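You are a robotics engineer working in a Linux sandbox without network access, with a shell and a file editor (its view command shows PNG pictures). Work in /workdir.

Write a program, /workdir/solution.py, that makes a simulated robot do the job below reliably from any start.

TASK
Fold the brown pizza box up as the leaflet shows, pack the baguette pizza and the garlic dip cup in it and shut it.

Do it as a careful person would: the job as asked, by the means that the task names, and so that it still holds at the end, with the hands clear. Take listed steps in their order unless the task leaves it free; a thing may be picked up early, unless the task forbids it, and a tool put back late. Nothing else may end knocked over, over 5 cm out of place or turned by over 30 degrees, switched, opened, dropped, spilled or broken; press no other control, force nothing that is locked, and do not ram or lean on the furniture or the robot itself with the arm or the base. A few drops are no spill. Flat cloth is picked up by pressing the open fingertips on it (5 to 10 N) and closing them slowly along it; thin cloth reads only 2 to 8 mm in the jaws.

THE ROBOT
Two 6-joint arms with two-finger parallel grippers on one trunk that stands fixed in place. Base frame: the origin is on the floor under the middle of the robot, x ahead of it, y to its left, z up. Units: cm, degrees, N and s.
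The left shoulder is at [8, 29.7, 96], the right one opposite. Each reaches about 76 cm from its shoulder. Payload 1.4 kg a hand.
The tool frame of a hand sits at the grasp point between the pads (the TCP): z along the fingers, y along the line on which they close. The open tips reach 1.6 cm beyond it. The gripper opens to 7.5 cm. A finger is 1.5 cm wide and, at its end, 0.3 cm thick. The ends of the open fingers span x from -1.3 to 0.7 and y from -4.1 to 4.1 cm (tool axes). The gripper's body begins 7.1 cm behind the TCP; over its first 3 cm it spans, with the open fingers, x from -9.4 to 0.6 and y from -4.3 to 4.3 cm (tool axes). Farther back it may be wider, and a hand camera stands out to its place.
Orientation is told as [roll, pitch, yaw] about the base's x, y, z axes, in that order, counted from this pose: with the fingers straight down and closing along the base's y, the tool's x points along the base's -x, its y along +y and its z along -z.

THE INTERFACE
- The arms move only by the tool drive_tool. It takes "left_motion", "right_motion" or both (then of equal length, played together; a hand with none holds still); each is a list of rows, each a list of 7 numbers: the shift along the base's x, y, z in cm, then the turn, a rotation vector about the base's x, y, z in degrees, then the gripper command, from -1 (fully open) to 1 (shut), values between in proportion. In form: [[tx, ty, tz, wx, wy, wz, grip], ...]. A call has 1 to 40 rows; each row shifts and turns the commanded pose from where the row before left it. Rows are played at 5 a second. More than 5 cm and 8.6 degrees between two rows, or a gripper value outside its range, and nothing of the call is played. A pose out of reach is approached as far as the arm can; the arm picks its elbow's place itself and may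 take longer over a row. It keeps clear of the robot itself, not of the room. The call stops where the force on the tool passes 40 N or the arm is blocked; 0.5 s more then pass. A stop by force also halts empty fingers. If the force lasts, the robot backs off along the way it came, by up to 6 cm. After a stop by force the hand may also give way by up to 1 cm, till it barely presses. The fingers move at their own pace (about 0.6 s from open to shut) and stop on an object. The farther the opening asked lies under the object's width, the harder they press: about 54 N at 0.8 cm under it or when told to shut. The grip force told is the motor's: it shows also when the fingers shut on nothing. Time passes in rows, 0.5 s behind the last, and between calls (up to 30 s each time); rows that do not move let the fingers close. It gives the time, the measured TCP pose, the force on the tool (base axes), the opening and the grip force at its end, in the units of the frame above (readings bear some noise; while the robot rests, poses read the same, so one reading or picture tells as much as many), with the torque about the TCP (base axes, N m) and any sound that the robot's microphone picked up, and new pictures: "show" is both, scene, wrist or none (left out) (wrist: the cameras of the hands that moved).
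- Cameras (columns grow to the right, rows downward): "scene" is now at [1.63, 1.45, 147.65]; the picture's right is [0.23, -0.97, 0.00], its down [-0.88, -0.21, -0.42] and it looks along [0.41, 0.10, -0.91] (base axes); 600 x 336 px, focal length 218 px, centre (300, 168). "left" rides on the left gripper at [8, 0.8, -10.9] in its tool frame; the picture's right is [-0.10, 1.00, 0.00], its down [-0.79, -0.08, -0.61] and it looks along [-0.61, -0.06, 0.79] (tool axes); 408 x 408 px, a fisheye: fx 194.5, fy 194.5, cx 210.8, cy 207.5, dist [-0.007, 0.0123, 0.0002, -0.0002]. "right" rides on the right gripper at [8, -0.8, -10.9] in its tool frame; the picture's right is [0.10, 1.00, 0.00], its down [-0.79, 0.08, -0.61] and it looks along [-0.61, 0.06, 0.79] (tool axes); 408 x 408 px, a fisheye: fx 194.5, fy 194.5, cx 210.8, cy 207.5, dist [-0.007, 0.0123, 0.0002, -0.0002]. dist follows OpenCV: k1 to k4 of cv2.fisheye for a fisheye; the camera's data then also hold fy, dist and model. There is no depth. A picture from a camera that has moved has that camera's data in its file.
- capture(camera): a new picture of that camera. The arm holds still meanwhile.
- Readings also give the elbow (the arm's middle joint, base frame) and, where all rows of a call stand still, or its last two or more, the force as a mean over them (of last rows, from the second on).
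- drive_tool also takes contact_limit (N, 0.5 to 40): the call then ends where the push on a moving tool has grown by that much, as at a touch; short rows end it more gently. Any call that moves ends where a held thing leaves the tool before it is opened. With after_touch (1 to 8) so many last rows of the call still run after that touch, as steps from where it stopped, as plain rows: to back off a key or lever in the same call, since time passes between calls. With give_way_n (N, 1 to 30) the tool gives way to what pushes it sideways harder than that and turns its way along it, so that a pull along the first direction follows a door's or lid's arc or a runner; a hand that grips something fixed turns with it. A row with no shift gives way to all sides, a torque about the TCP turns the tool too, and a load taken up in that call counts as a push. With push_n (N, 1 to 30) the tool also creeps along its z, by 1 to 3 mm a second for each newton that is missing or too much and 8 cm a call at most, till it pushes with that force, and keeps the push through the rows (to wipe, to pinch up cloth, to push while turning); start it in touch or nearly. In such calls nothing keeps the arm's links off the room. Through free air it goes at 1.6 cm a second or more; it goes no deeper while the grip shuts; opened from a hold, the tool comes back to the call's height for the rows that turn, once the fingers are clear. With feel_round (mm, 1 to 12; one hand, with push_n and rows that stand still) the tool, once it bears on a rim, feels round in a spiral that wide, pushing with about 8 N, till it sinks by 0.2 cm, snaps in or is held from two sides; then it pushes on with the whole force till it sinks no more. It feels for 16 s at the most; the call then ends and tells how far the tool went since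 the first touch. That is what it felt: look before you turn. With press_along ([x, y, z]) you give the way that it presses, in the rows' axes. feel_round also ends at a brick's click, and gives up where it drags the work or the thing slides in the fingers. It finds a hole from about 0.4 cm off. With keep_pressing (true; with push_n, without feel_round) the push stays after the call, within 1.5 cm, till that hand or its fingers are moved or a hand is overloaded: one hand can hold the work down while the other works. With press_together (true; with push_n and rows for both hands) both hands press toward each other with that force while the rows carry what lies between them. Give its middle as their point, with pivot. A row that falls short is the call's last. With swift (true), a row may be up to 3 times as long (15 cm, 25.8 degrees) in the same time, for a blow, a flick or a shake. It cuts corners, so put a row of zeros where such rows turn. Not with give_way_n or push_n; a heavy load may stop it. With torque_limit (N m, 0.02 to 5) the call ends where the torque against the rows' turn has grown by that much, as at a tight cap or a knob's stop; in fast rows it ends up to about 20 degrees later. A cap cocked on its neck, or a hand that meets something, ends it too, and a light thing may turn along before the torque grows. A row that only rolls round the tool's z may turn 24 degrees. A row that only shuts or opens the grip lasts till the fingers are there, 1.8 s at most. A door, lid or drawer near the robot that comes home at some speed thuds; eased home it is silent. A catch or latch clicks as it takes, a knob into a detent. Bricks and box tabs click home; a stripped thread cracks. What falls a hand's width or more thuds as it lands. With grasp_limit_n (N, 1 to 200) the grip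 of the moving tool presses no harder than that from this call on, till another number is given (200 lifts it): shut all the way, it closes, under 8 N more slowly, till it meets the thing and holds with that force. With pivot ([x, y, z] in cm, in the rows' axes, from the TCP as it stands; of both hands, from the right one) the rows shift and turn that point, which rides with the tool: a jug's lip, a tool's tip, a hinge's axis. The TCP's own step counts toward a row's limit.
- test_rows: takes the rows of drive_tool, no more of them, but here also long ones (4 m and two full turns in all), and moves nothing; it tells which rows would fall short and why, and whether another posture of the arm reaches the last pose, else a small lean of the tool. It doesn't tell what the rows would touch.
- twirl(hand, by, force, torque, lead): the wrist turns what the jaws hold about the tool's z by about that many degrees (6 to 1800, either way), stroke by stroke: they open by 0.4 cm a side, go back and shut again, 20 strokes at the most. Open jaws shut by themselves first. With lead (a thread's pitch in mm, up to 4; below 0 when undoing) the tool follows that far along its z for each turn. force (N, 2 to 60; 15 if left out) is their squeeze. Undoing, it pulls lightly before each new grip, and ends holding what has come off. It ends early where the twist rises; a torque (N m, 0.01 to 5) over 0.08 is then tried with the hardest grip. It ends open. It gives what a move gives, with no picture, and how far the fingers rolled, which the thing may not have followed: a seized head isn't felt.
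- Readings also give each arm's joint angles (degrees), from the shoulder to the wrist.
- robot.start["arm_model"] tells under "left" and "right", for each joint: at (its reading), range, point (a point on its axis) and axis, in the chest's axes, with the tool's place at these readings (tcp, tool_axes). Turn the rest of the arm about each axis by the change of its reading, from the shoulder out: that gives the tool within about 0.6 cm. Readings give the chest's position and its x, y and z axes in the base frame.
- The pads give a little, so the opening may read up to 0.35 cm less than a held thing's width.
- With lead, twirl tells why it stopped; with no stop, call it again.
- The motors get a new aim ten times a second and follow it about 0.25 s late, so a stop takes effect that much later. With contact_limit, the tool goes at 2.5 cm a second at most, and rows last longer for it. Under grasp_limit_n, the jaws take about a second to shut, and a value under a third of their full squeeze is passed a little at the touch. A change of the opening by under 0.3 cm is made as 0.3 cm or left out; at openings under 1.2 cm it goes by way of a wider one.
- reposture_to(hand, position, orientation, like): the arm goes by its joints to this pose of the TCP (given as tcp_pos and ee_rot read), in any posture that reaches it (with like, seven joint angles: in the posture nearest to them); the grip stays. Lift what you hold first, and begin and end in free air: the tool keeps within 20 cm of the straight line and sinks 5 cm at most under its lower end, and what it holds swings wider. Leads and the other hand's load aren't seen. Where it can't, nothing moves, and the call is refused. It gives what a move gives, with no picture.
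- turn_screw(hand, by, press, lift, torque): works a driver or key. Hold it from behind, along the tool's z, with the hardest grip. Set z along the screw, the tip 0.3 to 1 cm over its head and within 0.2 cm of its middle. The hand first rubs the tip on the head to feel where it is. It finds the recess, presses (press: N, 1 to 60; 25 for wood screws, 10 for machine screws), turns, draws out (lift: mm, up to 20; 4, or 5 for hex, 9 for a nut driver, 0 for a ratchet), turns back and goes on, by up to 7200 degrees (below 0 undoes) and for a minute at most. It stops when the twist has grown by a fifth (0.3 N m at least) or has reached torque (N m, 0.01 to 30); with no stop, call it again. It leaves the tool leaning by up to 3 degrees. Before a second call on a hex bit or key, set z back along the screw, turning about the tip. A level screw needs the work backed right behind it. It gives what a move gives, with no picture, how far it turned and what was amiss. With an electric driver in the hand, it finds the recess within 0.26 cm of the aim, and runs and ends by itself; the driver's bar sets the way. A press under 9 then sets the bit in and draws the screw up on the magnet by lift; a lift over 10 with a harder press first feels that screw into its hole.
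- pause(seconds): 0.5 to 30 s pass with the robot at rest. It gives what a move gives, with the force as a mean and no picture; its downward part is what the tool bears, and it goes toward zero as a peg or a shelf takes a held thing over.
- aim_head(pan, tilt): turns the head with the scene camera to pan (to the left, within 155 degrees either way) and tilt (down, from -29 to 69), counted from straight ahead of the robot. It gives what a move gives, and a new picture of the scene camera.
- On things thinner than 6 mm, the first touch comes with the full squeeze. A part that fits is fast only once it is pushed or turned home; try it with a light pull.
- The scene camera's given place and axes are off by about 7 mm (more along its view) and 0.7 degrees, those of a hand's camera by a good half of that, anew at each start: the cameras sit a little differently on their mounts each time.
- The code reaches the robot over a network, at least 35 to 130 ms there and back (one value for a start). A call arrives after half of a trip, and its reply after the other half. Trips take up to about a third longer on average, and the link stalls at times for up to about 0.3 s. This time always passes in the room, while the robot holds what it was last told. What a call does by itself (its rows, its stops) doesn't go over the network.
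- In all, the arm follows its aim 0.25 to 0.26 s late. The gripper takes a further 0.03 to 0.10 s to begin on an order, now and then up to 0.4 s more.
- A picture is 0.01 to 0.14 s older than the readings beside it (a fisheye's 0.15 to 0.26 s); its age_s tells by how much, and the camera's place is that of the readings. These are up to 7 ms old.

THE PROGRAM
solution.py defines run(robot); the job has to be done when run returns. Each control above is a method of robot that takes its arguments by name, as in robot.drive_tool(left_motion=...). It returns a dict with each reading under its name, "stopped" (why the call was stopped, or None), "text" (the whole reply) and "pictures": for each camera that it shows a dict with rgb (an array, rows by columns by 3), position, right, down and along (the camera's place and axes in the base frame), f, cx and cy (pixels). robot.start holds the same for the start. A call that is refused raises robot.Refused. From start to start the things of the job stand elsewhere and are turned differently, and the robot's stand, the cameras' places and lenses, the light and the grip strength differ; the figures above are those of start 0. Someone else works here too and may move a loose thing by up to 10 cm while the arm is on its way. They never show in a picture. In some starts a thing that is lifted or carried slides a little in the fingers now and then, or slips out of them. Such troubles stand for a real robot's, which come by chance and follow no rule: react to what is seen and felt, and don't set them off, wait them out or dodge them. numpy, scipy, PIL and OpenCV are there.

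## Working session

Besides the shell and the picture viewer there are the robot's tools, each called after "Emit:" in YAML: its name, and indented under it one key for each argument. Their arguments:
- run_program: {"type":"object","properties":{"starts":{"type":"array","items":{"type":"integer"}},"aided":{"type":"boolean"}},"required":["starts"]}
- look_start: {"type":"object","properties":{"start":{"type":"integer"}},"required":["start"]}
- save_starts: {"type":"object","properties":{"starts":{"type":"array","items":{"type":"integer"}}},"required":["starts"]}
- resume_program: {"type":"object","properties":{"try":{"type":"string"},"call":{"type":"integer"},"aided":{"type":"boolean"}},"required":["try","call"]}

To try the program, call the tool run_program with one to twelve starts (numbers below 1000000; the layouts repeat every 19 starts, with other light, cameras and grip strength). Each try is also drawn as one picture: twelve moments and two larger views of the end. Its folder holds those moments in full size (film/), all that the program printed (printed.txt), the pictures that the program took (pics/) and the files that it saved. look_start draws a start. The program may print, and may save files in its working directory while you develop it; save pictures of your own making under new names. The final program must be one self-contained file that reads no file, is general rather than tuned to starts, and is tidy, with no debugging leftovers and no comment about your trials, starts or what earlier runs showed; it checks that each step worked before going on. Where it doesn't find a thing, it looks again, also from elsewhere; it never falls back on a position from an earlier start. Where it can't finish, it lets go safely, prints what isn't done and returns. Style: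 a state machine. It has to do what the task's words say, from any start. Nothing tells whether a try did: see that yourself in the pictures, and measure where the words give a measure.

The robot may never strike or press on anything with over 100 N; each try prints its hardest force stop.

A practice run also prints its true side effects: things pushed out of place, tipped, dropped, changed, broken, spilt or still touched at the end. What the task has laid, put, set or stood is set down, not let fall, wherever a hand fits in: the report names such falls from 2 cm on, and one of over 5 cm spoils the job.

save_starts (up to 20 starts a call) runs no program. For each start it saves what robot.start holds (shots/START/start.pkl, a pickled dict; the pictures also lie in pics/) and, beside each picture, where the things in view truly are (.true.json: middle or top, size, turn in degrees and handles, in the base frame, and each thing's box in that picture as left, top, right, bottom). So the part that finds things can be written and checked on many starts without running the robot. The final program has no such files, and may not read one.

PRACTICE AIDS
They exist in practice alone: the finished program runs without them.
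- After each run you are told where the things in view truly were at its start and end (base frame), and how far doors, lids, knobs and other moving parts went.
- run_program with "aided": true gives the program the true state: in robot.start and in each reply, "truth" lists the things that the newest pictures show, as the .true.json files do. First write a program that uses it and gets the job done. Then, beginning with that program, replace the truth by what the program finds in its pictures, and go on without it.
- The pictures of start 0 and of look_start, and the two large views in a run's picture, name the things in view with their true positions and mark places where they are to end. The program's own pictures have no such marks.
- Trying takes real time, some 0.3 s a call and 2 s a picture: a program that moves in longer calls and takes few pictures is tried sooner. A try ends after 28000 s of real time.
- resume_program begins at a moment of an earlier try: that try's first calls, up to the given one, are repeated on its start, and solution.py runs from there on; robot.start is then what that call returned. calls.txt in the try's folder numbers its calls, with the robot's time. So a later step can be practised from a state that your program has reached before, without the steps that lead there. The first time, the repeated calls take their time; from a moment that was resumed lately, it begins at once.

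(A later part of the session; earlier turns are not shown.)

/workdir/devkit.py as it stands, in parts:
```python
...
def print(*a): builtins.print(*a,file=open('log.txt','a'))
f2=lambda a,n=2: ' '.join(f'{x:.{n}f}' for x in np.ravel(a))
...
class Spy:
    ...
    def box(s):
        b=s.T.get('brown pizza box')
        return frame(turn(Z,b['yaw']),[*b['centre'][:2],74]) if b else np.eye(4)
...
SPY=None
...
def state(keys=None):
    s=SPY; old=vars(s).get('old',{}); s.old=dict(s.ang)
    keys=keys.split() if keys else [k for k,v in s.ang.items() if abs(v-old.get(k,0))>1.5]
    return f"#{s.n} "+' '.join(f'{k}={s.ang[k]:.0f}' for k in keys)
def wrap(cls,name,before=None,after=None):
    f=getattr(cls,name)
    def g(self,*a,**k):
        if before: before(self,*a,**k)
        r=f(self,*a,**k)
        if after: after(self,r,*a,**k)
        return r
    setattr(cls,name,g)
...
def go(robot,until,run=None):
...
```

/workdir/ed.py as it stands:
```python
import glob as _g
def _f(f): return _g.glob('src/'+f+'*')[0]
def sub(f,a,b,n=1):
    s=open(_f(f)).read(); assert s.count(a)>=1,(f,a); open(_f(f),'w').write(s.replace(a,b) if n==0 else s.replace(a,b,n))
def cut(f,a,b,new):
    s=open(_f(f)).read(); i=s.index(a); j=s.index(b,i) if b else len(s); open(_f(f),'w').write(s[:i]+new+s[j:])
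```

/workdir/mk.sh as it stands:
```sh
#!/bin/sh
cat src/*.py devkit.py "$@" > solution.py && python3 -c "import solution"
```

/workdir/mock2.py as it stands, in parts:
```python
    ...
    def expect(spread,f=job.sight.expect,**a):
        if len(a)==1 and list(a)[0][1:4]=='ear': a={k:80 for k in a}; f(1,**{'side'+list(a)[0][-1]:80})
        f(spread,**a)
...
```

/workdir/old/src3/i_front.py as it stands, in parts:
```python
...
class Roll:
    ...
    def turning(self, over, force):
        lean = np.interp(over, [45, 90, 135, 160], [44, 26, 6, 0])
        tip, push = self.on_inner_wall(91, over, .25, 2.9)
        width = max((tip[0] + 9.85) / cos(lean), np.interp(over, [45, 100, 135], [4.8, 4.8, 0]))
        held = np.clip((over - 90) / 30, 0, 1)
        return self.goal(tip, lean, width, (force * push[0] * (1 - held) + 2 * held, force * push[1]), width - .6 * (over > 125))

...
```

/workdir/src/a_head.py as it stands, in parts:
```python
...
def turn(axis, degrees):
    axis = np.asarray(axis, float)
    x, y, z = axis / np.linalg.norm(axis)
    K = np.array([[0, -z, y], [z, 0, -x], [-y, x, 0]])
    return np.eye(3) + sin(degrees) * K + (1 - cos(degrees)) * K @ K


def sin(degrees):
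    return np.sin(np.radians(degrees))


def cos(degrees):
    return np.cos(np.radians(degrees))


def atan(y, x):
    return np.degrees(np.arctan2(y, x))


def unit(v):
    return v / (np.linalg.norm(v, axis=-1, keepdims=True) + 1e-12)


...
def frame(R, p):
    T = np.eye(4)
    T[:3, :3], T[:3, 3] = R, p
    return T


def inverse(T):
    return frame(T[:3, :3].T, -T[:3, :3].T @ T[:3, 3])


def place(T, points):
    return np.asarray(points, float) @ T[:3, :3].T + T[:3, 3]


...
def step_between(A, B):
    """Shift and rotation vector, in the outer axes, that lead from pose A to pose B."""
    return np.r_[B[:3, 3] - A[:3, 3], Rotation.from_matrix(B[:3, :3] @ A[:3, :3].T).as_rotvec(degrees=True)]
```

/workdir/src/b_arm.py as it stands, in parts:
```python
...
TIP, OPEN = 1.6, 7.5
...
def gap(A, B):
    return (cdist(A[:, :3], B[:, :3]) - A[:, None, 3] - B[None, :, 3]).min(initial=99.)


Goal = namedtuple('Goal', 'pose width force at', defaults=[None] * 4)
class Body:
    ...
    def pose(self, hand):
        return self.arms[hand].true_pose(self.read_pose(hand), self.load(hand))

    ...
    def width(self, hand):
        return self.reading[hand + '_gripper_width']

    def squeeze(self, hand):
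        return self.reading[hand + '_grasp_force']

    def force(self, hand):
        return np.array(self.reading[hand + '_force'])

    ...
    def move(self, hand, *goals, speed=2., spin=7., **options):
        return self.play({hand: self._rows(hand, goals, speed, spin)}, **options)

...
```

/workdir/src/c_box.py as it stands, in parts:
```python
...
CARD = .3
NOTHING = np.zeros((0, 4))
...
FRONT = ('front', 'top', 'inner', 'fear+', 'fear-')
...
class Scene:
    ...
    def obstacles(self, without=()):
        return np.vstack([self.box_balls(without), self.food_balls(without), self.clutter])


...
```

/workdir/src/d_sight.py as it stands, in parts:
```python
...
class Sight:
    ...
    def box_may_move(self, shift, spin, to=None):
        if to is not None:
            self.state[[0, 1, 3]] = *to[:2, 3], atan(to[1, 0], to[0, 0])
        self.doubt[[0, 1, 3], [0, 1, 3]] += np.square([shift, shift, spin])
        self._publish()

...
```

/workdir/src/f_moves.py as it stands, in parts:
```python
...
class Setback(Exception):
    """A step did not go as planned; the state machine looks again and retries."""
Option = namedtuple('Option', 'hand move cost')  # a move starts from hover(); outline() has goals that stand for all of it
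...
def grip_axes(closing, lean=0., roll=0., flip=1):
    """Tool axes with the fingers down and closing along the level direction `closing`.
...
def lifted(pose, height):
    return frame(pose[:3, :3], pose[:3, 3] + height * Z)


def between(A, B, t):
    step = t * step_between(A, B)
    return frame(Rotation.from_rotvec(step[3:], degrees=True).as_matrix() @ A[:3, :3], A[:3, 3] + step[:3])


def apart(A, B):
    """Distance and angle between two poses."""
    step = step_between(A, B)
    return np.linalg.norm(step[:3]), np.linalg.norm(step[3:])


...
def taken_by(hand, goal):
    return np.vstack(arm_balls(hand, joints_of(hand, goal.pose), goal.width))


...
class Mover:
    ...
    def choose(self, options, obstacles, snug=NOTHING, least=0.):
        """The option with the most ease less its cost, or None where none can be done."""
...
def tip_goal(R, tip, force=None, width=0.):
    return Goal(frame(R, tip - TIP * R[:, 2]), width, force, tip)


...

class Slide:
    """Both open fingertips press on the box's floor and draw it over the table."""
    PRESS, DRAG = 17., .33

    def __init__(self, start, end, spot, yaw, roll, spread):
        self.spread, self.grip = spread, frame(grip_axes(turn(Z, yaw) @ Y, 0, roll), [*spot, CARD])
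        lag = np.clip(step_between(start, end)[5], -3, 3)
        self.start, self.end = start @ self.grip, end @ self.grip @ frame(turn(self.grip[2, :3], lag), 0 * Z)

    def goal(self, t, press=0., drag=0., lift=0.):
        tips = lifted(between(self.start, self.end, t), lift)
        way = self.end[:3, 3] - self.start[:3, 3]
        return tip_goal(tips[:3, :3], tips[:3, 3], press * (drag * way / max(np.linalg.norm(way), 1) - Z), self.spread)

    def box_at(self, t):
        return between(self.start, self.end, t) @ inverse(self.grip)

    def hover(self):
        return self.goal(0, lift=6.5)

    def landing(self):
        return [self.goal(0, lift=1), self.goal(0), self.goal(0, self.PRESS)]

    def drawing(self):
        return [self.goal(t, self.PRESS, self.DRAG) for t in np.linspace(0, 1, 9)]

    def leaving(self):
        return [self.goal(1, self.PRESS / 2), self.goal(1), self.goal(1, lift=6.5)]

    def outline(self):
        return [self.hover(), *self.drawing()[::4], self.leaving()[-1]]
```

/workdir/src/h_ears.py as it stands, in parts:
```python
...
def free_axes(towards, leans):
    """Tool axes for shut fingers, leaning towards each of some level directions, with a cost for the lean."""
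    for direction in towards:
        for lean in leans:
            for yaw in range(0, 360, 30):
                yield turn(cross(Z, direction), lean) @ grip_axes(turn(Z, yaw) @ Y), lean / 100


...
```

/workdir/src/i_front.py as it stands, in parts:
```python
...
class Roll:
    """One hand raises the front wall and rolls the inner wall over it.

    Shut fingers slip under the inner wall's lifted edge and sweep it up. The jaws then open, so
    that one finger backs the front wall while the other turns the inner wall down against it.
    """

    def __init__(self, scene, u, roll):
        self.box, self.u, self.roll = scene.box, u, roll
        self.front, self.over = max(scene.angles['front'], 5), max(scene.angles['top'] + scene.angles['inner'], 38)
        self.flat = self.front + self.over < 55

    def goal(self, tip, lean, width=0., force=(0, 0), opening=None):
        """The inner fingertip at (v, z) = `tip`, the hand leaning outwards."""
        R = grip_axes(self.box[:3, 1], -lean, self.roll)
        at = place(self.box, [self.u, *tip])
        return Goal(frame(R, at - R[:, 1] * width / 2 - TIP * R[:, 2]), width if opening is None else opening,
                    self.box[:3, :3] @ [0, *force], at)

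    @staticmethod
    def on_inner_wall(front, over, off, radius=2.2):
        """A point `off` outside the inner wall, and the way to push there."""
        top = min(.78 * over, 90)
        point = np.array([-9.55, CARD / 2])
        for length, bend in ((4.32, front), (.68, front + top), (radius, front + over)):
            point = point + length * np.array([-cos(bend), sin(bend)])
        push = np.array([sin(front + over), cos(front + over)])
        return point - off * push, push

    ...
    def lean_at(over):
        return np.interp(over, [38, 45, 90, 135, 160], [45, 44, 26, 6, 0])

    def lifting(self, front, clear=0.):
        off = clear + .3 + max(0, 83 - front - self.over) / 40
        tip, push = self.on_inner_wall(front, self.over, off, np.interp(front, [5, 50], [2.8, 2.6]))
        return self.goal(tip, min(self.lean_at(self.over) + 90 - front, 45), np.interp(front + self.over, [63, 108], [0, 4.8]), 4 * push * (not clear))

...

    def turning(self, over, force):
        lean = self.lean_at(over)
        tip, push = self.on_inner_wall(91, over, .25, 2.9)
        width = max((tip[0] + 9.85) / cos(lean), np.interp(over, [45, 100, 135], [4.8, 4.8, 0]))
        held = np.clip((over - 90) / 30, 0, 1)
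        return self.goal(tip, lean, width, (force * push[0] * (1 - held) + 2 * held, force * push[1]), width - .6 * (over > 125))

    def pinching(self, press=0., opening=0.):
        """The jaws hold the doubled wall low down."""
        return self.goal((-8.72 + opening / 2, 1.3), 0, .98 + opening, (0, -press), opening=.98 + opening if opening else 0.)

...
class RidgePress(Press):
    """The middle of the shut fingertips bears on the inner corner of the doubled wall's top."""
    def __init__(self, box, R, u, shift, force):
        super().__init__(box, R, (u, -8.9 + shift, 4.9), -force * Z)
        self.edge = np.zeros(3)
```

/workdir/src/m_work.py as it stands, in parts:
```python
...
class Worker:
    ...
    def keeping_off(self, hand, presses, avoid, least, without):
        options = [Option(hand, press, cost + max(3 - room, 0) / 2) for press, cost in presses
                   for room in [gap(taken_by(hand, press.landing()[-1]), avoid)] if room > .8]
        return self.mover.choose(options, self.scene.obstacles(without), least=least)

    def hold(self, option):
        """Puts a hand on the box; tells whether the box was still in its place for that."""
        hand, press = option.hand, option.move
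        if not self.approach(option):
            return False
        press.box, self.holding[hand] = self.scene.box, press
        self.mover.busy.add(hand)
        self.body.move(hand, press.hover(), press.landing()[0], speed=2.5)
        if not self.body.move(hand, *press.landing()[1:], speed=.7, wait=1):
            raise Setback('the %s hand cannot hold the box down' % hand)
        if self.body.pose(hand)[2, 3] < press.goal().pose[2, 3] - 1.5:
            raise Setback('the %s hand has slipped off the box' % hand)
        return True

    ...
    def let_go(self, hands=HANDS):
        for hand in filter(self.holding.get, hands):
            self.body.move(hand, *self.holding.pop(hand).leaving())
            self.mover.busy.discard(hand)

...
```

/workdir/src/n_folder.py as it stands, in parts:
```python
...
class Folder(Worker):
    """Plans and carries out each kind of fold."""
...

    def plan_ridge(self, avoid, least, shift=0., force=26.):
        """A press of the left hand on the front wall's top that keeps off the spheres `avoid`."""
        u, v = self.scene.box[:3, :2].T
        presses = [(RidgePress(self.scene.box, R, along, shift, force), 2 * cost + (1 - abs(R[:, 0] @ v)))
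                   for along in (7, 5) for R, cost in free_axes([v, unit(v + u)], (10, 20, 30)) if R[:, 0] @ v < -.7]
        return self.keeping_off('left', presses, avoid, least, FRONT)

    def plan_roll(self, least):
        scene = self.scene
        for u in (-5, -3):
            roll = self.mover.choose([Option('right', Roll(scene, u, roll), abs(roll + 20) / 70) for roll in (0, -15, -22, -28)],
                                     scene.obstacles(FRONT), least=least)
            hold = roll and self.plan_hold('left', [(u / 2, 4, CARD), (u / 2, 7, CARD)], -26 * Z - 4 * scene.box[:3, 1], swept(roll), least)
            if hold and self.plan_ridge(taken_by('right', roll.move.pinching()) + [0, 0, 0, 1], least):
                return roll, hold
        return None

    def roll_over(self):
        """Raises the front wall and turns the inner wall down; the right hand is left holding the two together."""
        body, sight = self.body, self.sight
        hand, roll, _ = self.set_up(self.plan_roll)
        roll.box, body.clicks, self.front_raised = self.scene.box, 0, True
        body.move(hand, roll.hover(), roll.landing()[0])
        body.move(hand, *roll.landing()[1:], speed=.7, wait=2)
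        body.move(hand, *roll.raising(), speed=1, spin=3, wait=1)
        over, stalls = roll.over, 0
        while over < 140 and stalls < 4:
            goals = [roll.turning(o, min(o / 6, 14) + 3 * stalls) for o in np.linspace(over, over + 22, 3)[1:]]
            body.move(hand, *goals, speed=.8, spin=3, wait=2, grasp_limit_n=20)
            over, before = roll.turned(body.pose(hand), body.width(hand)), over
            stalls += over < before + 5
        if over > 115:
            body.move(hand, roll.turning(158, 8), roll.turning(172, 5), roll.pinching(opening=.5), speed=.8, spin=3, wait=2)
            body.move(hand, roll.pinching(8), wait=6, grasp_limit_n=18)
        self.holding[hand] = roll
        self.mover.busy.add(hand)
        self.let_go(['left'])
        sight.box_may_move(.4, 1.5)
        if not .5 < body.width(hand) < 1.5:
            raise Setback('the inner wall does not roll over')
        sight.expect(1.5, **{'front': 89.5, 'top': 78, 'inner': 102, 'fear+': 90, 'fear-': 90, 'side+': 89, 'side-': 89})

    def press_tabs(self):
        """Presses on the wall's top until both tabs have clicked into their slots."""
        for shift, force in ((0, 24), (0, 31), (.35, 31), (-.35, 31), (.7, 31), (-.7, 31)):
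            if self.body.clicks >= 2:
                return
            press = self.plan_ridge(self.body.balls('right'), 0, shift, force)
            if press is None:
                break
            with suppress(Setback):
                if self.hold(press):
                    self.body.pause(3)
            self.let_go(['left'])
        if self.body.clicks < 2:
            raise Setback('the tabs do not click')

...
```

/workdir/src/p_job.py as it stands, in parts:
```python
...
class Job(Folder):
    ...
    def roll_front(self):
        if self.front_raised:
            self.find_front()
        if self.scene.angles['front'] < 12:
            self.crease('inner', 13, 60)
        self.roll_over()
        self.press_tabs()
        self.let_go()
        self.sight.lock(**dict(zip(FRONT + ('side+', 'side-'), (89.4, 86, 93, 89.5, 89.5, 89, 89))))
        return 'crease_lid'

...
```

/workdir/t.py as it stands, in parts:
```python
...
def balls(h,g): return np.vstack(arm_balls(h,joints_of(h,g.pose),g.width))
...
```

```bash
cd /workdir; cat > e.py <<'E'
exec(open('ed.py').read())
cut('f_moves','class Slide:',None,'''class Slide:
    """Both open fingertips press on the box's floor and draw it over the table.

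    They can turn it only while it glides, so a short way with much turn is lengthened by loops.
    """
    PRESS, DRAG, LOOP = 17., .35, 1.5

    def __init__(self, start, end, spot, yaw, roll, spread):
        self.spread, self.grip = spread, frame(grip_axes(turn(Z, yaw) @ Y, 0, roll), [*spot, CARD])
        shift, spin = apart(start, end)
        self.loops = min(int(np.ceil(max(.6 * spin - shift - 1.5, 0) / 9)), 3)
        lag = np.clip(step_between(start, end)[5], -3, 3)
        self.start, self.end = start @ self.grip, end @ self.grip @ frame(turn(self.grip[2, :3], lag), 0 * Z)

    def tips(self, t):
        phase = 360 * self.loops * t
        return frame(np.eye(3), self.LOOP * np.array([1 - cos(phase), sin(phase), 0])) @ between(self.start, self.end, t)

    def goal(self, t, press=0., drag=0., lift=0.):
        tips, way = lifted(self.tips(t), lift), (self.tips(t + .005) - self.tips(t - .005))[:3, 3] * 100
        return tip_goal(tips[:3, :3], tips[:3, 3], press * (drag * way / max(np.linalg.norm(way), 1) - Z), self.spread)

    def box_at(self, t):
        return self.tips(t) @ inverse(self.grip)

    def hover(self):
        return self.goal(0, lift=6.5)

    def landing(self):
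        return [self.goal(0, lift=1), self.goal(0), self.goal(0, self.PRESS)]

    def drawing(self):
        return [self.goal(t, self.PRESS, self.DRAG) for t in np.linspace(0, 1, 9 + 12 * self.loops)]

    def leaving(self):
        return [self.goal(1, self.PRESS / 2), self.goal(1), self.goal(1, lift=6.5)]

    def outline(self):
        return [self.hover(), *self.drawing()[::4], self.leaving()[-1]]
''')
E
python3 e.py; cat > x.py <<'E'
RUNS=[('072_start%d'%k,n) for k,n in ((19,276),(21,280),(22,280),(24,253),(27,263),(30,293),(32,264))]+[('073_start30',494)]
Folder.front_raised=False
ON=[0]
wrap(Folder,'roll_over',lambda s: ON.__setitem__(0,1))
def tell(b,r,rows,*a,**k):
    if ON[0] and JOB.holding:
        h=list(rows)[0]; T=inverse(SPY.box())@b.pose(h)
        print('   ',h[0],re.sub('[a-z+-]+=','',state('front top inner')),'|',re.sub('#\S+|[a-z+-]+=','',state('side+ side- fear+ fear-')),'tip',f2(place(T,[0,0,TIP]),1),'lean',f2(atan(T[1,2],-T[2,2]),0),'w',b.width(h),b.squeeze(h),'F',f2(b.force(h),0),'c',b.clicks)
import re
wrap(Body,'play',None,tell)
wrap(Folder,'plan_roll',None,lambda s,r,l: l or print('plan',r and (r[0].move.u,r[0].move.roll)))
MOST_SETBACKS=0
def run(robot):
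    go(robot,'crease_lid',RUNS)
E
./mk.sh x.py
```

```text
/workdir/solution.py:2494: SyntaxWarning: invalid escape sequence '\S'
  print('   ',h[0],re.sub('[a-z+-]+=','',state('front top inner')),'|',re.sub('#\S+|[a-z+-]+=','',state('side+ side- fear+ fear-')),'tip',f2(place(T,[0,0,TIP]),1),'lean',f2(atan(T[1,2],-T[2,2]),0),'w',b.width(h),b.squeeze(h),'F',f2(b.force(h),0),'c',b.clicks)
```

Emit:
resume_program:
  try: "073_start30"
  call: 494
  aided: true

```text
start 30: the program ran to its end; ended at 1241 s after 28 calls; force stops 0; side effects: pizza box front is still touched; pizza box inner is still touched; picture: runs/074_start30/film.png
truly, at the start (base frame, cm): brown pizza box middle [39.0, 11.8, 74.1], turned -16.0 degrees; baguette pizza middle [40.6, -14.3, 75.3], turned 107.0 degrees; brown pizza box inside top [39.1, 12.0, 74.3], turned -16.0 degrees; garlic dip cup middle [65.2, -0.2, 75.4], turned -2.0 degrees; brown pizza box left side middle [28.2, 14.9, 74.1], turned to 0.0 degrees (shut 90.0, open 0.0); brown pizza box left back ear middle [31.5, 26.1, 74.1], turned to 0.0 degrees (shut 90.0, open 0.0); brown pizza box left front ear middle [25.0, 3.4, 74.1], turned to -0.0 degrees (shut 90.0, open 0.0); brown pizza box back wall middle [42.2, 23.1, 74.1], turned to -0.0 degrees (shut 90.0, open 0.0); brown pizza box front wall middle [35.8, 0.6, 74.1], turned to -0.0 degrees (shut 90.0, open 0.0); brown pizza box left lid wing middle [35.5, 37.0, 74.1], turned to 0.0 degrees (shut 90.0, open 0.0); brown pizza box wall top middle [35.1, -1.8, 74.1], turned to 0.0 degrees (shut 90.0, open 0.0); brown pizza box inner wall middle [34.5, -4.2, 74.1], turned to 0.0 degrees (shut 90.0, open 0.0); brown pizza box lid middle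 [45.3, 33.9, 74.1], turned to 0.0 degrees (shut 90.0, open 0.0); brown pizza box right side middle [49.8, 8.8, 74.1], turned to 0.0 degrees (shut 90.0, open 0.0); brown pizza box right back ear middle [53.0, 20.0, 74.1], turned to 0.0 degrees (shut 90.0, open 0.0); brown pizza box right front ear middle [46.5, -2.7, 74.1], turned to -0.0 degrees (shut 90.0, open 0.0)
truly, at the end (base frame, cm): brown pizza box middle [31.5, -49.5, 100.1], turned -49.0 degrees; baguette pizza middle [57.0, -12.9, 75.3], turned 62.0 degrees; brown pizza box inside top [31.7, -49.3, 100.2], turned -49.0 degrees; garlic dip cup middle [65.2, -0.2, 75.4], turned -2.0 degrees; brown pizza box left front ear middle [20.6, -50.1, 103.4], turned to 88.9 degrees (shut 90.0, open 0.0); brown pizza box inner wall middle [25.9, -53.8, 104.9], turned to 73.8 degrees (shut 90.0, open 0.0); brown pizza box front wall middle [24.3, -55.3, 103.9], turned to 82.3 degrees (shut 90.0, open 0.0); brown pizza box wall top middle [24.5, -54.9, 106.2], turned to 57.8 degrees (shut 90.0, open 0.0); brown pizza box left side middle [25.7, -42.2, 101.4], turned to 88.3 degrees (shut 90.0, open 0.0); brown pizza box right front ear middle [28.9, -59.8, 104.5], turned to 88.9 degrees (shut 90.0, open 0.0); brown pizza box right side middle [37.7, -55.9, 103.0], turned to 88.3 degrees (shut 90.0, open 0.0); brown pizza box left back ear middle [34.2, -38.3, 100.1], turned to 93.0 degrees (shut 90.0, open 0.0); brown pizza box back wall middle [40.4, -42.0, 97.9], turned to -1.7 degrees (shut 90.0, open 0.0); brown pizza box right back ear middle [42.9, -48.3, 101.2], turned to 92.7 degrees (shut 90.0, open 0.0); brown pizza box lid middle [48.7, -35.0, 95.5], turned to -0.8 degrees (shut 90.0, open 0.0); brown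 pizza box left lid wing middle [42.2, -27.1, 94.5], turned to 0.0 degrees (shut 90.0, open 0.0)
truly, parts that move: brown pizza box left side turns from 90 (shut) to 0 (open) degrees: 0 at the start, 0 to 90 on the way, 88.3 at the end; brown pizza box left back ear turns from 90 (shut) to 0 (open) degrees: 0 at the start, 0 to 93.5 on the way, 93 at the end; brown pizza box left front ear turns from 90 (shut) to 0 (open) degrees: -0 at the start, -0 to 102 on the way, 88.9 at the end; brown pizza box back wall turns from 90 (shut) to 0 (open) degrees: -0 at the start, -1.7 to 2.8 on the way, -1.7 at the end; brown pizza box front wall turns from 90 (shut) to 0 (open) degrees: -0 at the start, -0.1 to 91.2 on the way, 82.3 at the end; brown pizza box left lid wing turns from 90 (shut) to 0 (open) degrees: 0 at the start, 0 to 0 on the way, 0 at the end; brown pizza box wall top turns from 90 (shut) to 0 (open) degrees: 0 at the start, 0 to 97.4 on the way, 57.8 at the end; brown pizza box inner wall turns from 90 (shut) to 0 (open) degrees: 0 at the start, 0 to 110.4 on the way, 73.8 at the end
solution.py:2494: SyntaxWarning: invalid escape sequence '\S'
  print('   ',h[0],re.sub('[a-z+-]+=','',state('front top inner')),'|',re.sub('#\S+|[a-z+-]+=','',state('side+ side- fear+ fear-')),'tip',f2(place(T,[0,0,TIP]),1),'lean',f2(atan(T[1,2],-T[2,2]),0),'w',b.width(h),b.squeeze(h),'F',f2(b.force(h),0),'c',b.clicks)
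```

```bash
cd /workdir; grep -v "see \|slide from" runs/074_start30/log.txt | cut -c1-150 | head -40; ls runs/074_start30/film
```

```text
plan (-5, -15)
    l #500 53 55 38 |  85 88 84 86 tip -2.0 4.2 1.1 lean -20 w 0.0 0.1 F -1 3 1 c 0
    l #501 53 55 38 |  85 88 84 86 tip -2.1 4.1 -0.2 lean -19 w 0.0 0.0 F -1 3 25 c 0
    r #502 53 55 38 |  85 88 84 86 tip -4.6 -12.4 8.7 lean 45 w 4.77 0.1 F 1 -2 1 c 0
    r #504 53 55 38 |  85 88 84 86 tip -4.5 -12.5 5.7 lean 45 w 4.77 0.0 F -1 0 0 c 0
    r #505 53 55 38 |  85 88 84 86 tip -4.4 -11.5 4.2 lean 45 w 4.77 0.0 F -0 1 1 c 0
    r #506 83 68 43 |  92 87 115 89 tip -4.5 -8.7 3.0 lean 21 w 4.77 0.0 F -0 -3 5 c 0
    r #507 85 63 49 |  92 87 114 89 tip -4.5 -8.2 3.4 lean 12 w 3.77 0.0 F -1 -7 19 c 0
    r #508 89 43 71 |  92 87 114 89 tip -4.5 -7.9 3.3 lean 9 w 3.26 21.2 F -0 -4 20 c 0
    r #509 91 47 71 |  92 87 110 100 tip -4.4 -7.6 2.8 lean 9 w 3.66 15.9 F 0 -5 18 c 0
    r #510 91 36 91 |  92 87 105 98 tip -4.4 -7.8 2.7 lean 6 w 3.03 21.4 F -1 -5 18 c 0
    r #511 91 39 90 |  92 88 104 98 tip -4.5 -7.8 2.7 lean 4 w 3.0 18.7 F -1 -5 16 c 0
    r #512 91 41 90 |  92 88 102 97 tip -4.5 -7.9 2.6 lean 2 w 2.89 14.6 F -2 -5 16 c 0
    r #513 91 42 96 |  92 88 99 95 tip -4.5 -8.0 2.5 lean 1 w 2.63 14.7 F 0 -2 17 c 0
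    r #514 90 77 88 |  89 89 90 90 tip -4.6 -8.5 1.1 lean -1 w 1.74 10.7 F 2 -2 8 c 0
    r #515 90 74 96 |  88 88 90 90 tip -4.5 -8.8 1.0 lean -1 w 1.55 6.7 F -2 -0 1 c 0
    r #516 90 70 110 |  88 88 90 90 tip -4.6 -9.0 1.0 lean -1 w 0.89 14.9 F -0 -1 10 c 0
    l #517 90 71 109 |  88 88 90 90 tip -2.2 4.2 5.7 lean -20 w 0.0 0.0 F -1 1 -2 c 0
roll_front: the tabs do not click
  #518 box moved -0.2 -1.5 0.0
  #522 box moved -7.0 -53.6 -58.0
Not done: roll_front, crease_lid, raise_back, pack, shut
END t=1241 #522 side-=88 bear-=93 fear-=89 back=-2 front=82 wing-=0 top=58 inner=74 lid=-1 side+=88 bear+=93 fear+=89 flap=0 wing+=0
00_756s.png
01_796s.png
02_840s.png
03_886s.png
04_937s.png
05_987s.png
06_1039s.png
07_1095s.png
08_1155s.png
09_1172s.png
10_1181s.png
11_1241s.png
```

```bash
cd /workdir
cat > e.py <<'E'
exec(open('ed.py').read())
cut('i_front','    def lifting','    def turning','''    def backing(self, front, clear=0., push=0.):
        """The outer fingertip is `clear` off the front wall, and the inner one over the inner wall."""
        ray, normal = np.array([-cos(front), sin(front)]), np.array([sin(front), cos(front)])
        return self.goal([-9.55, CARD / 2] + 3 * ray - (clear + CARD / 2) * normal + 6 * cos(45), 45, 6., push * normal)

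    def hover(self):
        return self.goal((-20.2, 7), 45) if self.flat else Goal(lifted(self.backing(90, 6).pose, 3), 6.)

    def landing(self):
        if self.flat:
            return [self.goal((-20.2, 1.3), 45), self.goal((-19.8, .3), 45), self.goal((-17.7, .3), 45, force=(2, 0))]
        return [Goal(frame(np.eye(3), -away * self.box[:3, 1]) @ self.backing(self.front, .3).pose, 6.) for away in (3, 0)]

    def raising(self):
        if not self.flat:
            return [self.backing(front, push=5) for front in np.linspace(self.front, 91, 6)]
        goals = []
        for front in np.linspace(5, 90, 9):
            tip, push = self.on_inner_wall(front, self.over, .3 + max(0, 45 - front) / 40, np.interp(front, [5, 50], [2.8, 2.6]))
            goals.append(self.goal(tip, 45, np.interp(front, [25, 70], [0, 4.8]), 4 * push))
        return goals

''')
sub('i_front','''        self.front, self.over = max(scene.angles['front'], 5), max(scene.angles['top'] + scene.angles['inner'], 38)
        self.flat = self.front + self.over < 55
''','''        self.front, self.over = scene.angles['front'], max(scene.angles['top'] + scene.angles['inner'], 38)
        self.flat = self.front < self.RAISED
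''')
sub('i_front','''turns the inner wall down against it.
    """
''','''turns the inner wall down against it.
    """
    RAISED = 16.  # from this angle on, a finger gets behind the front wall itself
''')
cut('i_front','    @staticmethod\n    def lean_at','    def backing','')
sub('i_front','lean = self.lean_at(over)','lean = np.interp(over, [45, 90, 135, 160], [44, 26, 6, 0])')
sub('i_front','np.interp(over, [45, 100, 135], [4.8, 4.8, 0]))','np.interp(over, [45, 70, 100], [4.8, 4.4, 0]))')
sub('i_front','held = np.clip((over - 90) / 30, 0, 1)','held = np.clip((over - 70) / 30, 0, 1)')
sub('i_front','+ 2 * held,','+ 3 * held,')
cut('i_front','    def leaving','    def outline','''    def leaving(self):
        """The jaws open wide, or an unlocked wall would spring open and wedge between them."""
        return [self.pinching()] + [self.goal((-8.2, 1.6), 0, width) for width in (2, 4, 6, OPEN, OPEN)] + [self.goal((-7.5, 9), 0, OPEN)]

''')
sub('i_front','''        self.edge = np.zeros(3)
''','''        self.edge = np.zeros(3)

    def hover(self):
        return tip_goal(self.R, place(self.box, self.spot) - 3.5 * self.R[:, 2])
''')
cut('n_folder','    def plan_ridge','    def plan_roll','''    def plan_ridge(self, avoid, least, shift=0., force=26.):
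        """A press of the left hand on the front wall's top that keeps off the spheres `avoid`."""
        u, v = self.scene.box[:3, :2].T
        options = [Option('left', RidgePress(self.scene.box, R, along, shift, force), 2 * cost + (1 + R[:, 0] @ v))
                   for along in (7, 5) for R, cost in free_axes([v, unit(v + u)], (10, 20, 30)) if R[:, 0] @ v < -.7]
        return self.mover.choose(options, np.vstack([self.scene.obstacles(FRONT), avoid]), least=least)

''')
sub('n_folder',"taken_by('right', roll.move.pinching()) + [0, 0, 0, 1]","taken_by('right', roll.move.pinching()) + [0, 0, 0, 1.8]")
sub('n_folder',"self.plan_ridge(self.body.balls('right'), 0, shift, force)","self.plan_ridge(NOTHING, 0, shift, force)")
cut('m_work','        return self.keeping_off','    def hold(self','''        options = [Option(hand, press, cost + max(3 - room, 0) / 2) for press, cost in presses
                   for room in [gap(taken_by(hand, press.landing()[-1]), avoid)] if room > .8]
        return self.mover.choose(options, self.scene.obstacles(without), least=least)

''')
cut('n_folder','        if over > 115:','        sight.expect(1.5','''        if over > 115:
            body.move(hand, roll.turning(158, 4), roll.turning(172, 0), roll.pinching(opening=.5), speed=.8, spin=3, wait=2)
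            for squeeze in (16, 20, 28, 36, 42):  # a tab may have to be scraped along the floor
                body.move(hand, roll.pinching(-4 * (squeeze > 20)), wait=6, grasp_limit_n=squeeze)
                if body.width(hand) < 1.15:
                    break
            body.move(hand, roll.pinching(8), wait=3, grasp_limit_n=16)
        self.holding[hand] = roll
        self.mover.busy.add(hand)
        sight.box_may_move(.4, 1.5)
        if not .5 < body.width(hand) < 1.5:
            self.let_go([hand])
            raise Setback('the inner wall does not roll over')
        self.let_go(['left'])
''')
sub('p_job',"self.scene.angles['front'] < 12","self.scene.angles['front'] < Roll.RAISED")
E
python3 e.py; sed -i "s/re.sub('#\\\\S+/re.sub(r'#\\\\S+/; s/MOST_SETBACKS=0/MOST_SETBACKS=2/" x.py; ./mk.sh x.py; sed -n '/def roll_over/,/def find_front/p' src/n_folder.py
```

```text
    def roll_over(self):
        """Raises the front wall and turns the inner wall down; the right hand is left holding the two together."""
        body, sight = self.body, self.sight
        hand, roll, _ = self.set_up(self.plan_roll)
        roll.box, body.clicks, self.front_raised = self.scene.box, 0, True
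        body.move(hand, roll.hover(), roll.landing()[0])
        body.move(hand, *roll.landing()[1:], speed=.7, wait=2)
        body.move(hand, *roll.raising(), speed=1, spin=3, wait=1)
        over, stalls = roll.over, 0
        while over < 140 and stalls < 4:
            goals = [roll.turning(o, min(o / 6, 14) + 3 * stalls) for o in np.linspace(over, over + 22, 3)[1:]]
            body.move(hand, *goals, speed=.8, spin=3, wait=2, grasp_limit_n=20)
            over, before = roll.turned(body.pose(hand), body.width(hand)), over
            stalls += over < before + 5
        if over > 115:
            body.move(hand, roll.turning(158, 4), roll.turning(172, 0), roll.pinching(opening=.5), speed=.8, spin=3, wait=2)
            for squeeze in (16, 20, 28, 36, 42):  # a tab may have to be scraped along the floor
                body.move(hand, roll.pinching(-4 * (squeeze > 20)), wait=6, grasp_limit_n=squeeze)
                if body.width(hand) < 1.15:
                    break
            body.move(hand, roll.pinching(8), wait=3, grasp_limit_n=16)
        self.holding[hand] = roll
        self.mover.busy.add(hand)
        sight.box_may_move(.4, 1.5)
        if not .5 < body.width(hand) < 1.5:
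            self.let_go([hand])
            raise Setback('the inner wall does not roll over')
        self.let_go(['left'])
        sight.expect(1.5, **{'front': 89.5, 'top': 78, 'inner': 102, 'fear+': 90, 'fear-': 90, 'side+': 89, 'side-': 89})

    def press_tabs(self):
        """Presses on the wall's top until both tabs have clicked into their slots."""
        for shift, force in ((0, 24), (0, 31), (.35, 31), (-.35, 31), (.7, 31), (-.7, 31)):
            if self.body.clicks >= 2:
                return
            press = self.plan_ridge(NOTHING, 0, shift, force)
            if press is None:
                break
            with suppress(Setback):
                if self.hold(press):
                    self.body.pause(3)
            self.let_go(['left'])
        if self.body.clicks < 2:
            raise Setback('the tabs do not click')

    def find_front(self):
```

Emit:
resume_program:
  try: "073_start30"
  call: 494
  aided: true

```text
start 30: the program ran to its end; ended at 1317 s after 55 calls; force stops 0; side effects: none; picture: runs/075_start30/film.png
truly, at the start (base frame, cm): brown pizza box middle [39.0, 11.8, 74.1], turned -16.0 degrees; baguette pizza middle [40.6, -14.3, 75.3], turned 107.0 degrees; brown pizza box inside top [39.1, 12.0, 74.3], turned -16.0 degrees; garlic dip cup middle [65.2, -0.2, 75.4], turned -2.0 degrees; brown pizza box left side middle [28.2, 14.9, 74.1], turned to 0.0 degrees (shut 90.0, open 0.0); brown pizza box left back ear middle [31.5, 26.1, 74.1], turned to 0.0 degrees (shut 90.0, open 0.0); brown pizza box left front ear middle [25.0, 3.4, 74.1], turned to -0.0 degrees (shut 90.0, open 0.0); brown pizza box back wall middle [42.2, 23.1, 74.1], turned to -0.0 degrees (shut 90.0, open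 0.0); brown pizza box front wall middle [35.8, 0.6, 74.1], turned to -0.0 degrees (shut 90.0, open 0.0); brown pizza box left lid wing middle [35.5, 37.0, 74.1], turned to 0.0 degrees (shut 90.0, open 0.0); brown pizza box wall top middle [35.1, -1.8, 74.1], turned to 0.0 degrees (shut 90.0, open 0.0); brown pizza box inner wall middle [34.5, -4.2, 74.1], turned to 0.0 degrees (shut 90.0, open 0.0); brown pizza box lid middle [45.3, 33.9, 74.1], turned to 0.0 degrees (shut 90.0, open 0.0); brown pizza box right side middle [49.8, 8.8, 74.1], turned to 0.0 degrees (shut 90.0, open 0.0); brown pizza box right back ear middle [53.0, 20.0, 74.1], turned to 0.0 degrees (shut 90.0, open 0.0); brown pizza box right front ear middle [46.5, -2.7, 74.1], turned to -0.0 degrees (shut 90.0, open 0.0)
truly, at the end (base frame, cm): brown pizza box middle [39.3, 6.0, 74.2], turned 9.0 degrees; baguette pizza middle [57.0, -12.9, 75.3], turned 62.0 degrees; brown pizza box inside top [39.3, 6.1, 74.3], turned 9.0 degrees; garlic dip cup middle [65.2, -0.2, 75.4], turned -2.0 degrees; brown pizza box wall top middle [40.7, -3.2, 78.5], turned to 81.6 degrees (shut 90.0, open 0.0); brown pizza box front wall middle [40.8, -3.5, 76.3], turned to 89.4 degrees (shut 90.0, open 0.0); brown pizza box inner wall middle [40.7, -2.8, 76.4], turned to 97.4 degrees (shut 90.0, open 0.0); brown pizza box right side middle [48.3, 7.3, 76.3], turned to 88.7 degrees (shut 90.0, open 0.0); brown pizza box left side middle [30.3, 4.6, 76.3], turned to 88.7 degrees (shut 90.0, open 0.0); brown pizza box right back ear middle [44.5, 16.0, 76.3], turned to 92.7 degrees (shut 90.0, open 0.0); brown pizza box left back ear middle [31.4, 13.9, 76.3], turned to 93.0 degrees (shut 90.0, open 0.0); brown pizza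 box back wall middle [37.5, 17.6, 74.1], turned to -0.0 degrees (shut 90.0, open 0.0); brown pizza box right lid wing middle [45.9, 30.5, 74.2], turned to 0.1 degrees (shut 90.0, open 0.0); brown pizza box lid middle [35.8, 28.6, 74.1], turned to 0.0 degrees (shut 90.0, open 0.0); brown pizza box left lid wing middle [25.6, 27.4, 74.2], turned to 0.0 degrees (shut 90.0, open 0.0); leaflet middle [72.3, 30.5, 87.3], turned -76.0 degrees
truly, parts that move: brown pizza box left side turns from 90 (shut) to 0 (open) degrees: 0 at the start, 0 to 89 on the way, 88.7 at the end; brown pizza box left back ear turns from 90 (shut) to 0 (open) degrees: 0 at the start, 0 to 93.1 on the way, 93 at the end; brown pizza box left front ear turns from 90 (shut) to 0 (open) degrees: -0 at the start, -0 to 91.6 on the way, 89.6 at the end; brown pizza box back wall turns from 90 (shut) to 0 (open) degrees: -0 at the start, -0.1 to -0 on the way, -0 at the end; brown pizza box front wall turns from 90 (shut) to 0 (open) degrees: -0 at the start, -0 to 90.6 on the way, 89.4 at the end; brown pizza box left lid wing turns from 90 (shut) to 0 (open) degrees: 0 at the start, 0 to 0 on the way, 0 at the end; brown pizza box wall top turns from 90 (shut) to 0 (open) degrees: 0 at the start, 0 to 86.1 on the way, 81.6 at the end; brown pizza box inner wall turns from 90 (shut) to 0 (open) degrees: 0 at the start, 0 to 109.3 on the way, 97.4 at the end
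```

```bash
cd /workdir; grep -v "see \|slide from" runs/075_start30/log.txt | cut -c1-150 | head -60
```

```text
plan (-5, -15)
    l #500 53 55 38 |  85 88 84 86 tip -2.0 4.2 1.2 lean -20 w 0.0 0.1 F -1 -1 1 c 0
    l #501 53 55 38 |  85 88 84 86 tip -2.1 4.2 -0.2 lean -20 w 0.0 0.0 F -1 3 26 c 0
    r #502 53 55 38 |  85 88 84 86 tip -4.6 -12.9 7.9 lean 45 w 5.96 0.1 F 0 -2 1 c 0
    r #504 53 55 38 |  85 88 84 86 tip -4.4 -12.2 3.9 lean 45 w 5.96 0.0 F 1 0 1 c 0
    r #505 62 59 39 |  85 87 85 86 tip -4.4 -9.3 3.8 lean 45 w 5.96 0.0 F -1 -1 1 c 0
    r #506 91 53 38 |  84 87 95 92 tip -4.5 -7.3 4.6 lean 45 w 5.99 1.7 F 1 -7 1 c 0
    r #507 87 85 61 |  89 89 89 89 tip -6.1 -7.9 0.2 lean 11 w 3.74 0.4 F -0 0 3 c 0
    r #508 88 86 77 |  89 89 90 90 tip -6.1 -8.6 0.3 lean 1 w 2.11 15.5 F -1 0 0 c 0
    r #509 88 85 79 |  89 89 90 90 tip -6.1 -8.5 0.2 lean 1 w 2.07 13.8 F -3 -2 -1 c 0
    r #510 89 76 93 |  88 89 90 90 tip -6.0 -8.8 0.3 lean 0 w 1.7 14.3 F -1 0 0 c 0
    r #511 90 71 109 |  88 89 90 90 tip -6.2 -9.1 0.3 lean -1 w 0.85 34.2 F -2 -1 -4 c 0
    r #512 90 71 109 |  88 89 90 90 tip -6.0 -9.2 0.3 lean -1 w 0.85 33.6 F -1 -0 8 c 0
    l #513 90 71 109 |  88 89 90 90 tip -2.0 4.2 5.7 lean -20 w 0.0 0.0 F -0 -0 -1 c 0
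    l #514 90 71 109 |  88 89 90 90 tip 6.8 -7.3 7.1 lean -22 w 0.0 0.0 F 1 0 -0 c 0
    l #516 90 71 109 |  88 89 90 90 tip 5.6 -8.9 5.5 lean -22 w 0.0 0.1 F 1 -0 -0 c 0
    l #517 90 72 108 |  88 89 90 90 tip 5.6 -8.8 4.2 lean -22 w 0.0 0.0 F -1 1 24 c 0
    l #519 90 73 107 |  88 89 90 90 tip 6.7 -7.7 7.6 lean -22 w 0.0 0.1 F -0 1 -0 c 0
roll_front: the tabs do not click
  #520 box moved 0.5 0.2 0.0
=== roll_front at #525 t=1254 #525 inner=105
plan (-5, -15)
    l #531 90 74 105 |  88 89 90 90 tip -2.0 3.9 1.1 lean -20 w 0.0 0.1 F -1 0 1 c 0
    l #532 90 75 104 |  88 89 90 90 tip -2.2 3.9 0.3 lean -20 w 0.0 0.1 F -0 2 28 c 0
    r #533 90 75 104 |  88 89 90 90 tip -4.4 -13.0 7.9 lean 45 w 5.96 0.1 F 1 0 -0 c 0
    r #535 90 75 104 |  88 89 90 90 tip -4.3 -11.8 4.3 lean 45 w 5.96 0.0 F -0 0 1 c 0
    r #536 90 75 103 |  88 89 90 90 tip -4.5 -8.9 4.3 lean 45 w 5.96 0.0 F -1 0 0 c 0
    r #537 91 76 103 |  88 89 90 90 tip -4.5 -7.3 4.8 lean 45 w 5.99 1.4 F 1 -8 2 c 0
    r #538 90 77 102 |  88 88 90 90 tip -6.6 -8.3 -0.1 lean 5 w 2.55 0.1 F -1 -0 1 c 0
    r #539 90 77 102 |  88 88 90 90 tip -5.0 -8.9 0.5 lean -1 w 1.41 0.3 F 0 0 -1 c 0
    r #540 90 78 102 |  89 89 90 90 tip -5.1 -9.1 0.5 lean -1 w 0.93 14.3 F 0 -1 1 c 0
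    r #541 90 78 102 |  89 89 90 90 tip -5.0 -9.1 0.5 lean -1 w 0.93 14.2 F -0 -2 8 c 0
    l #542 90 78 102 |  89 89 90 90 tip -2.3 4.1 5.7 lean -20 w 0.0 0.1 F 1 -0 -1 c 0
    l #543 90 78 102 |  89 89 90 90 tip 8.2 -7.7 7.5 lean -15 w 0.0 0.1 F -1 -0 0 c 0
    l #545 90 78 102 |  89 89 90 90 tip 7.6 -8.9 5.6 lean -15 w 0.0 0.0 F 3 -1 0 c 0
  #546 ! heard: click, click
    l #546 90 81 100 |  89 89 90 90 tip 7.2 -8.7 4.0 lean -14 w 0.0 0.0 F 2 -1 24 c 2
    l #548 90 82 98 |  89 89 90 90 tip 8.1 -8.1 7.3 lean -14 w 0.0 0.0 F -5 1 -1 c 2
=== crease_lid at #549 t=1316 #549 
```

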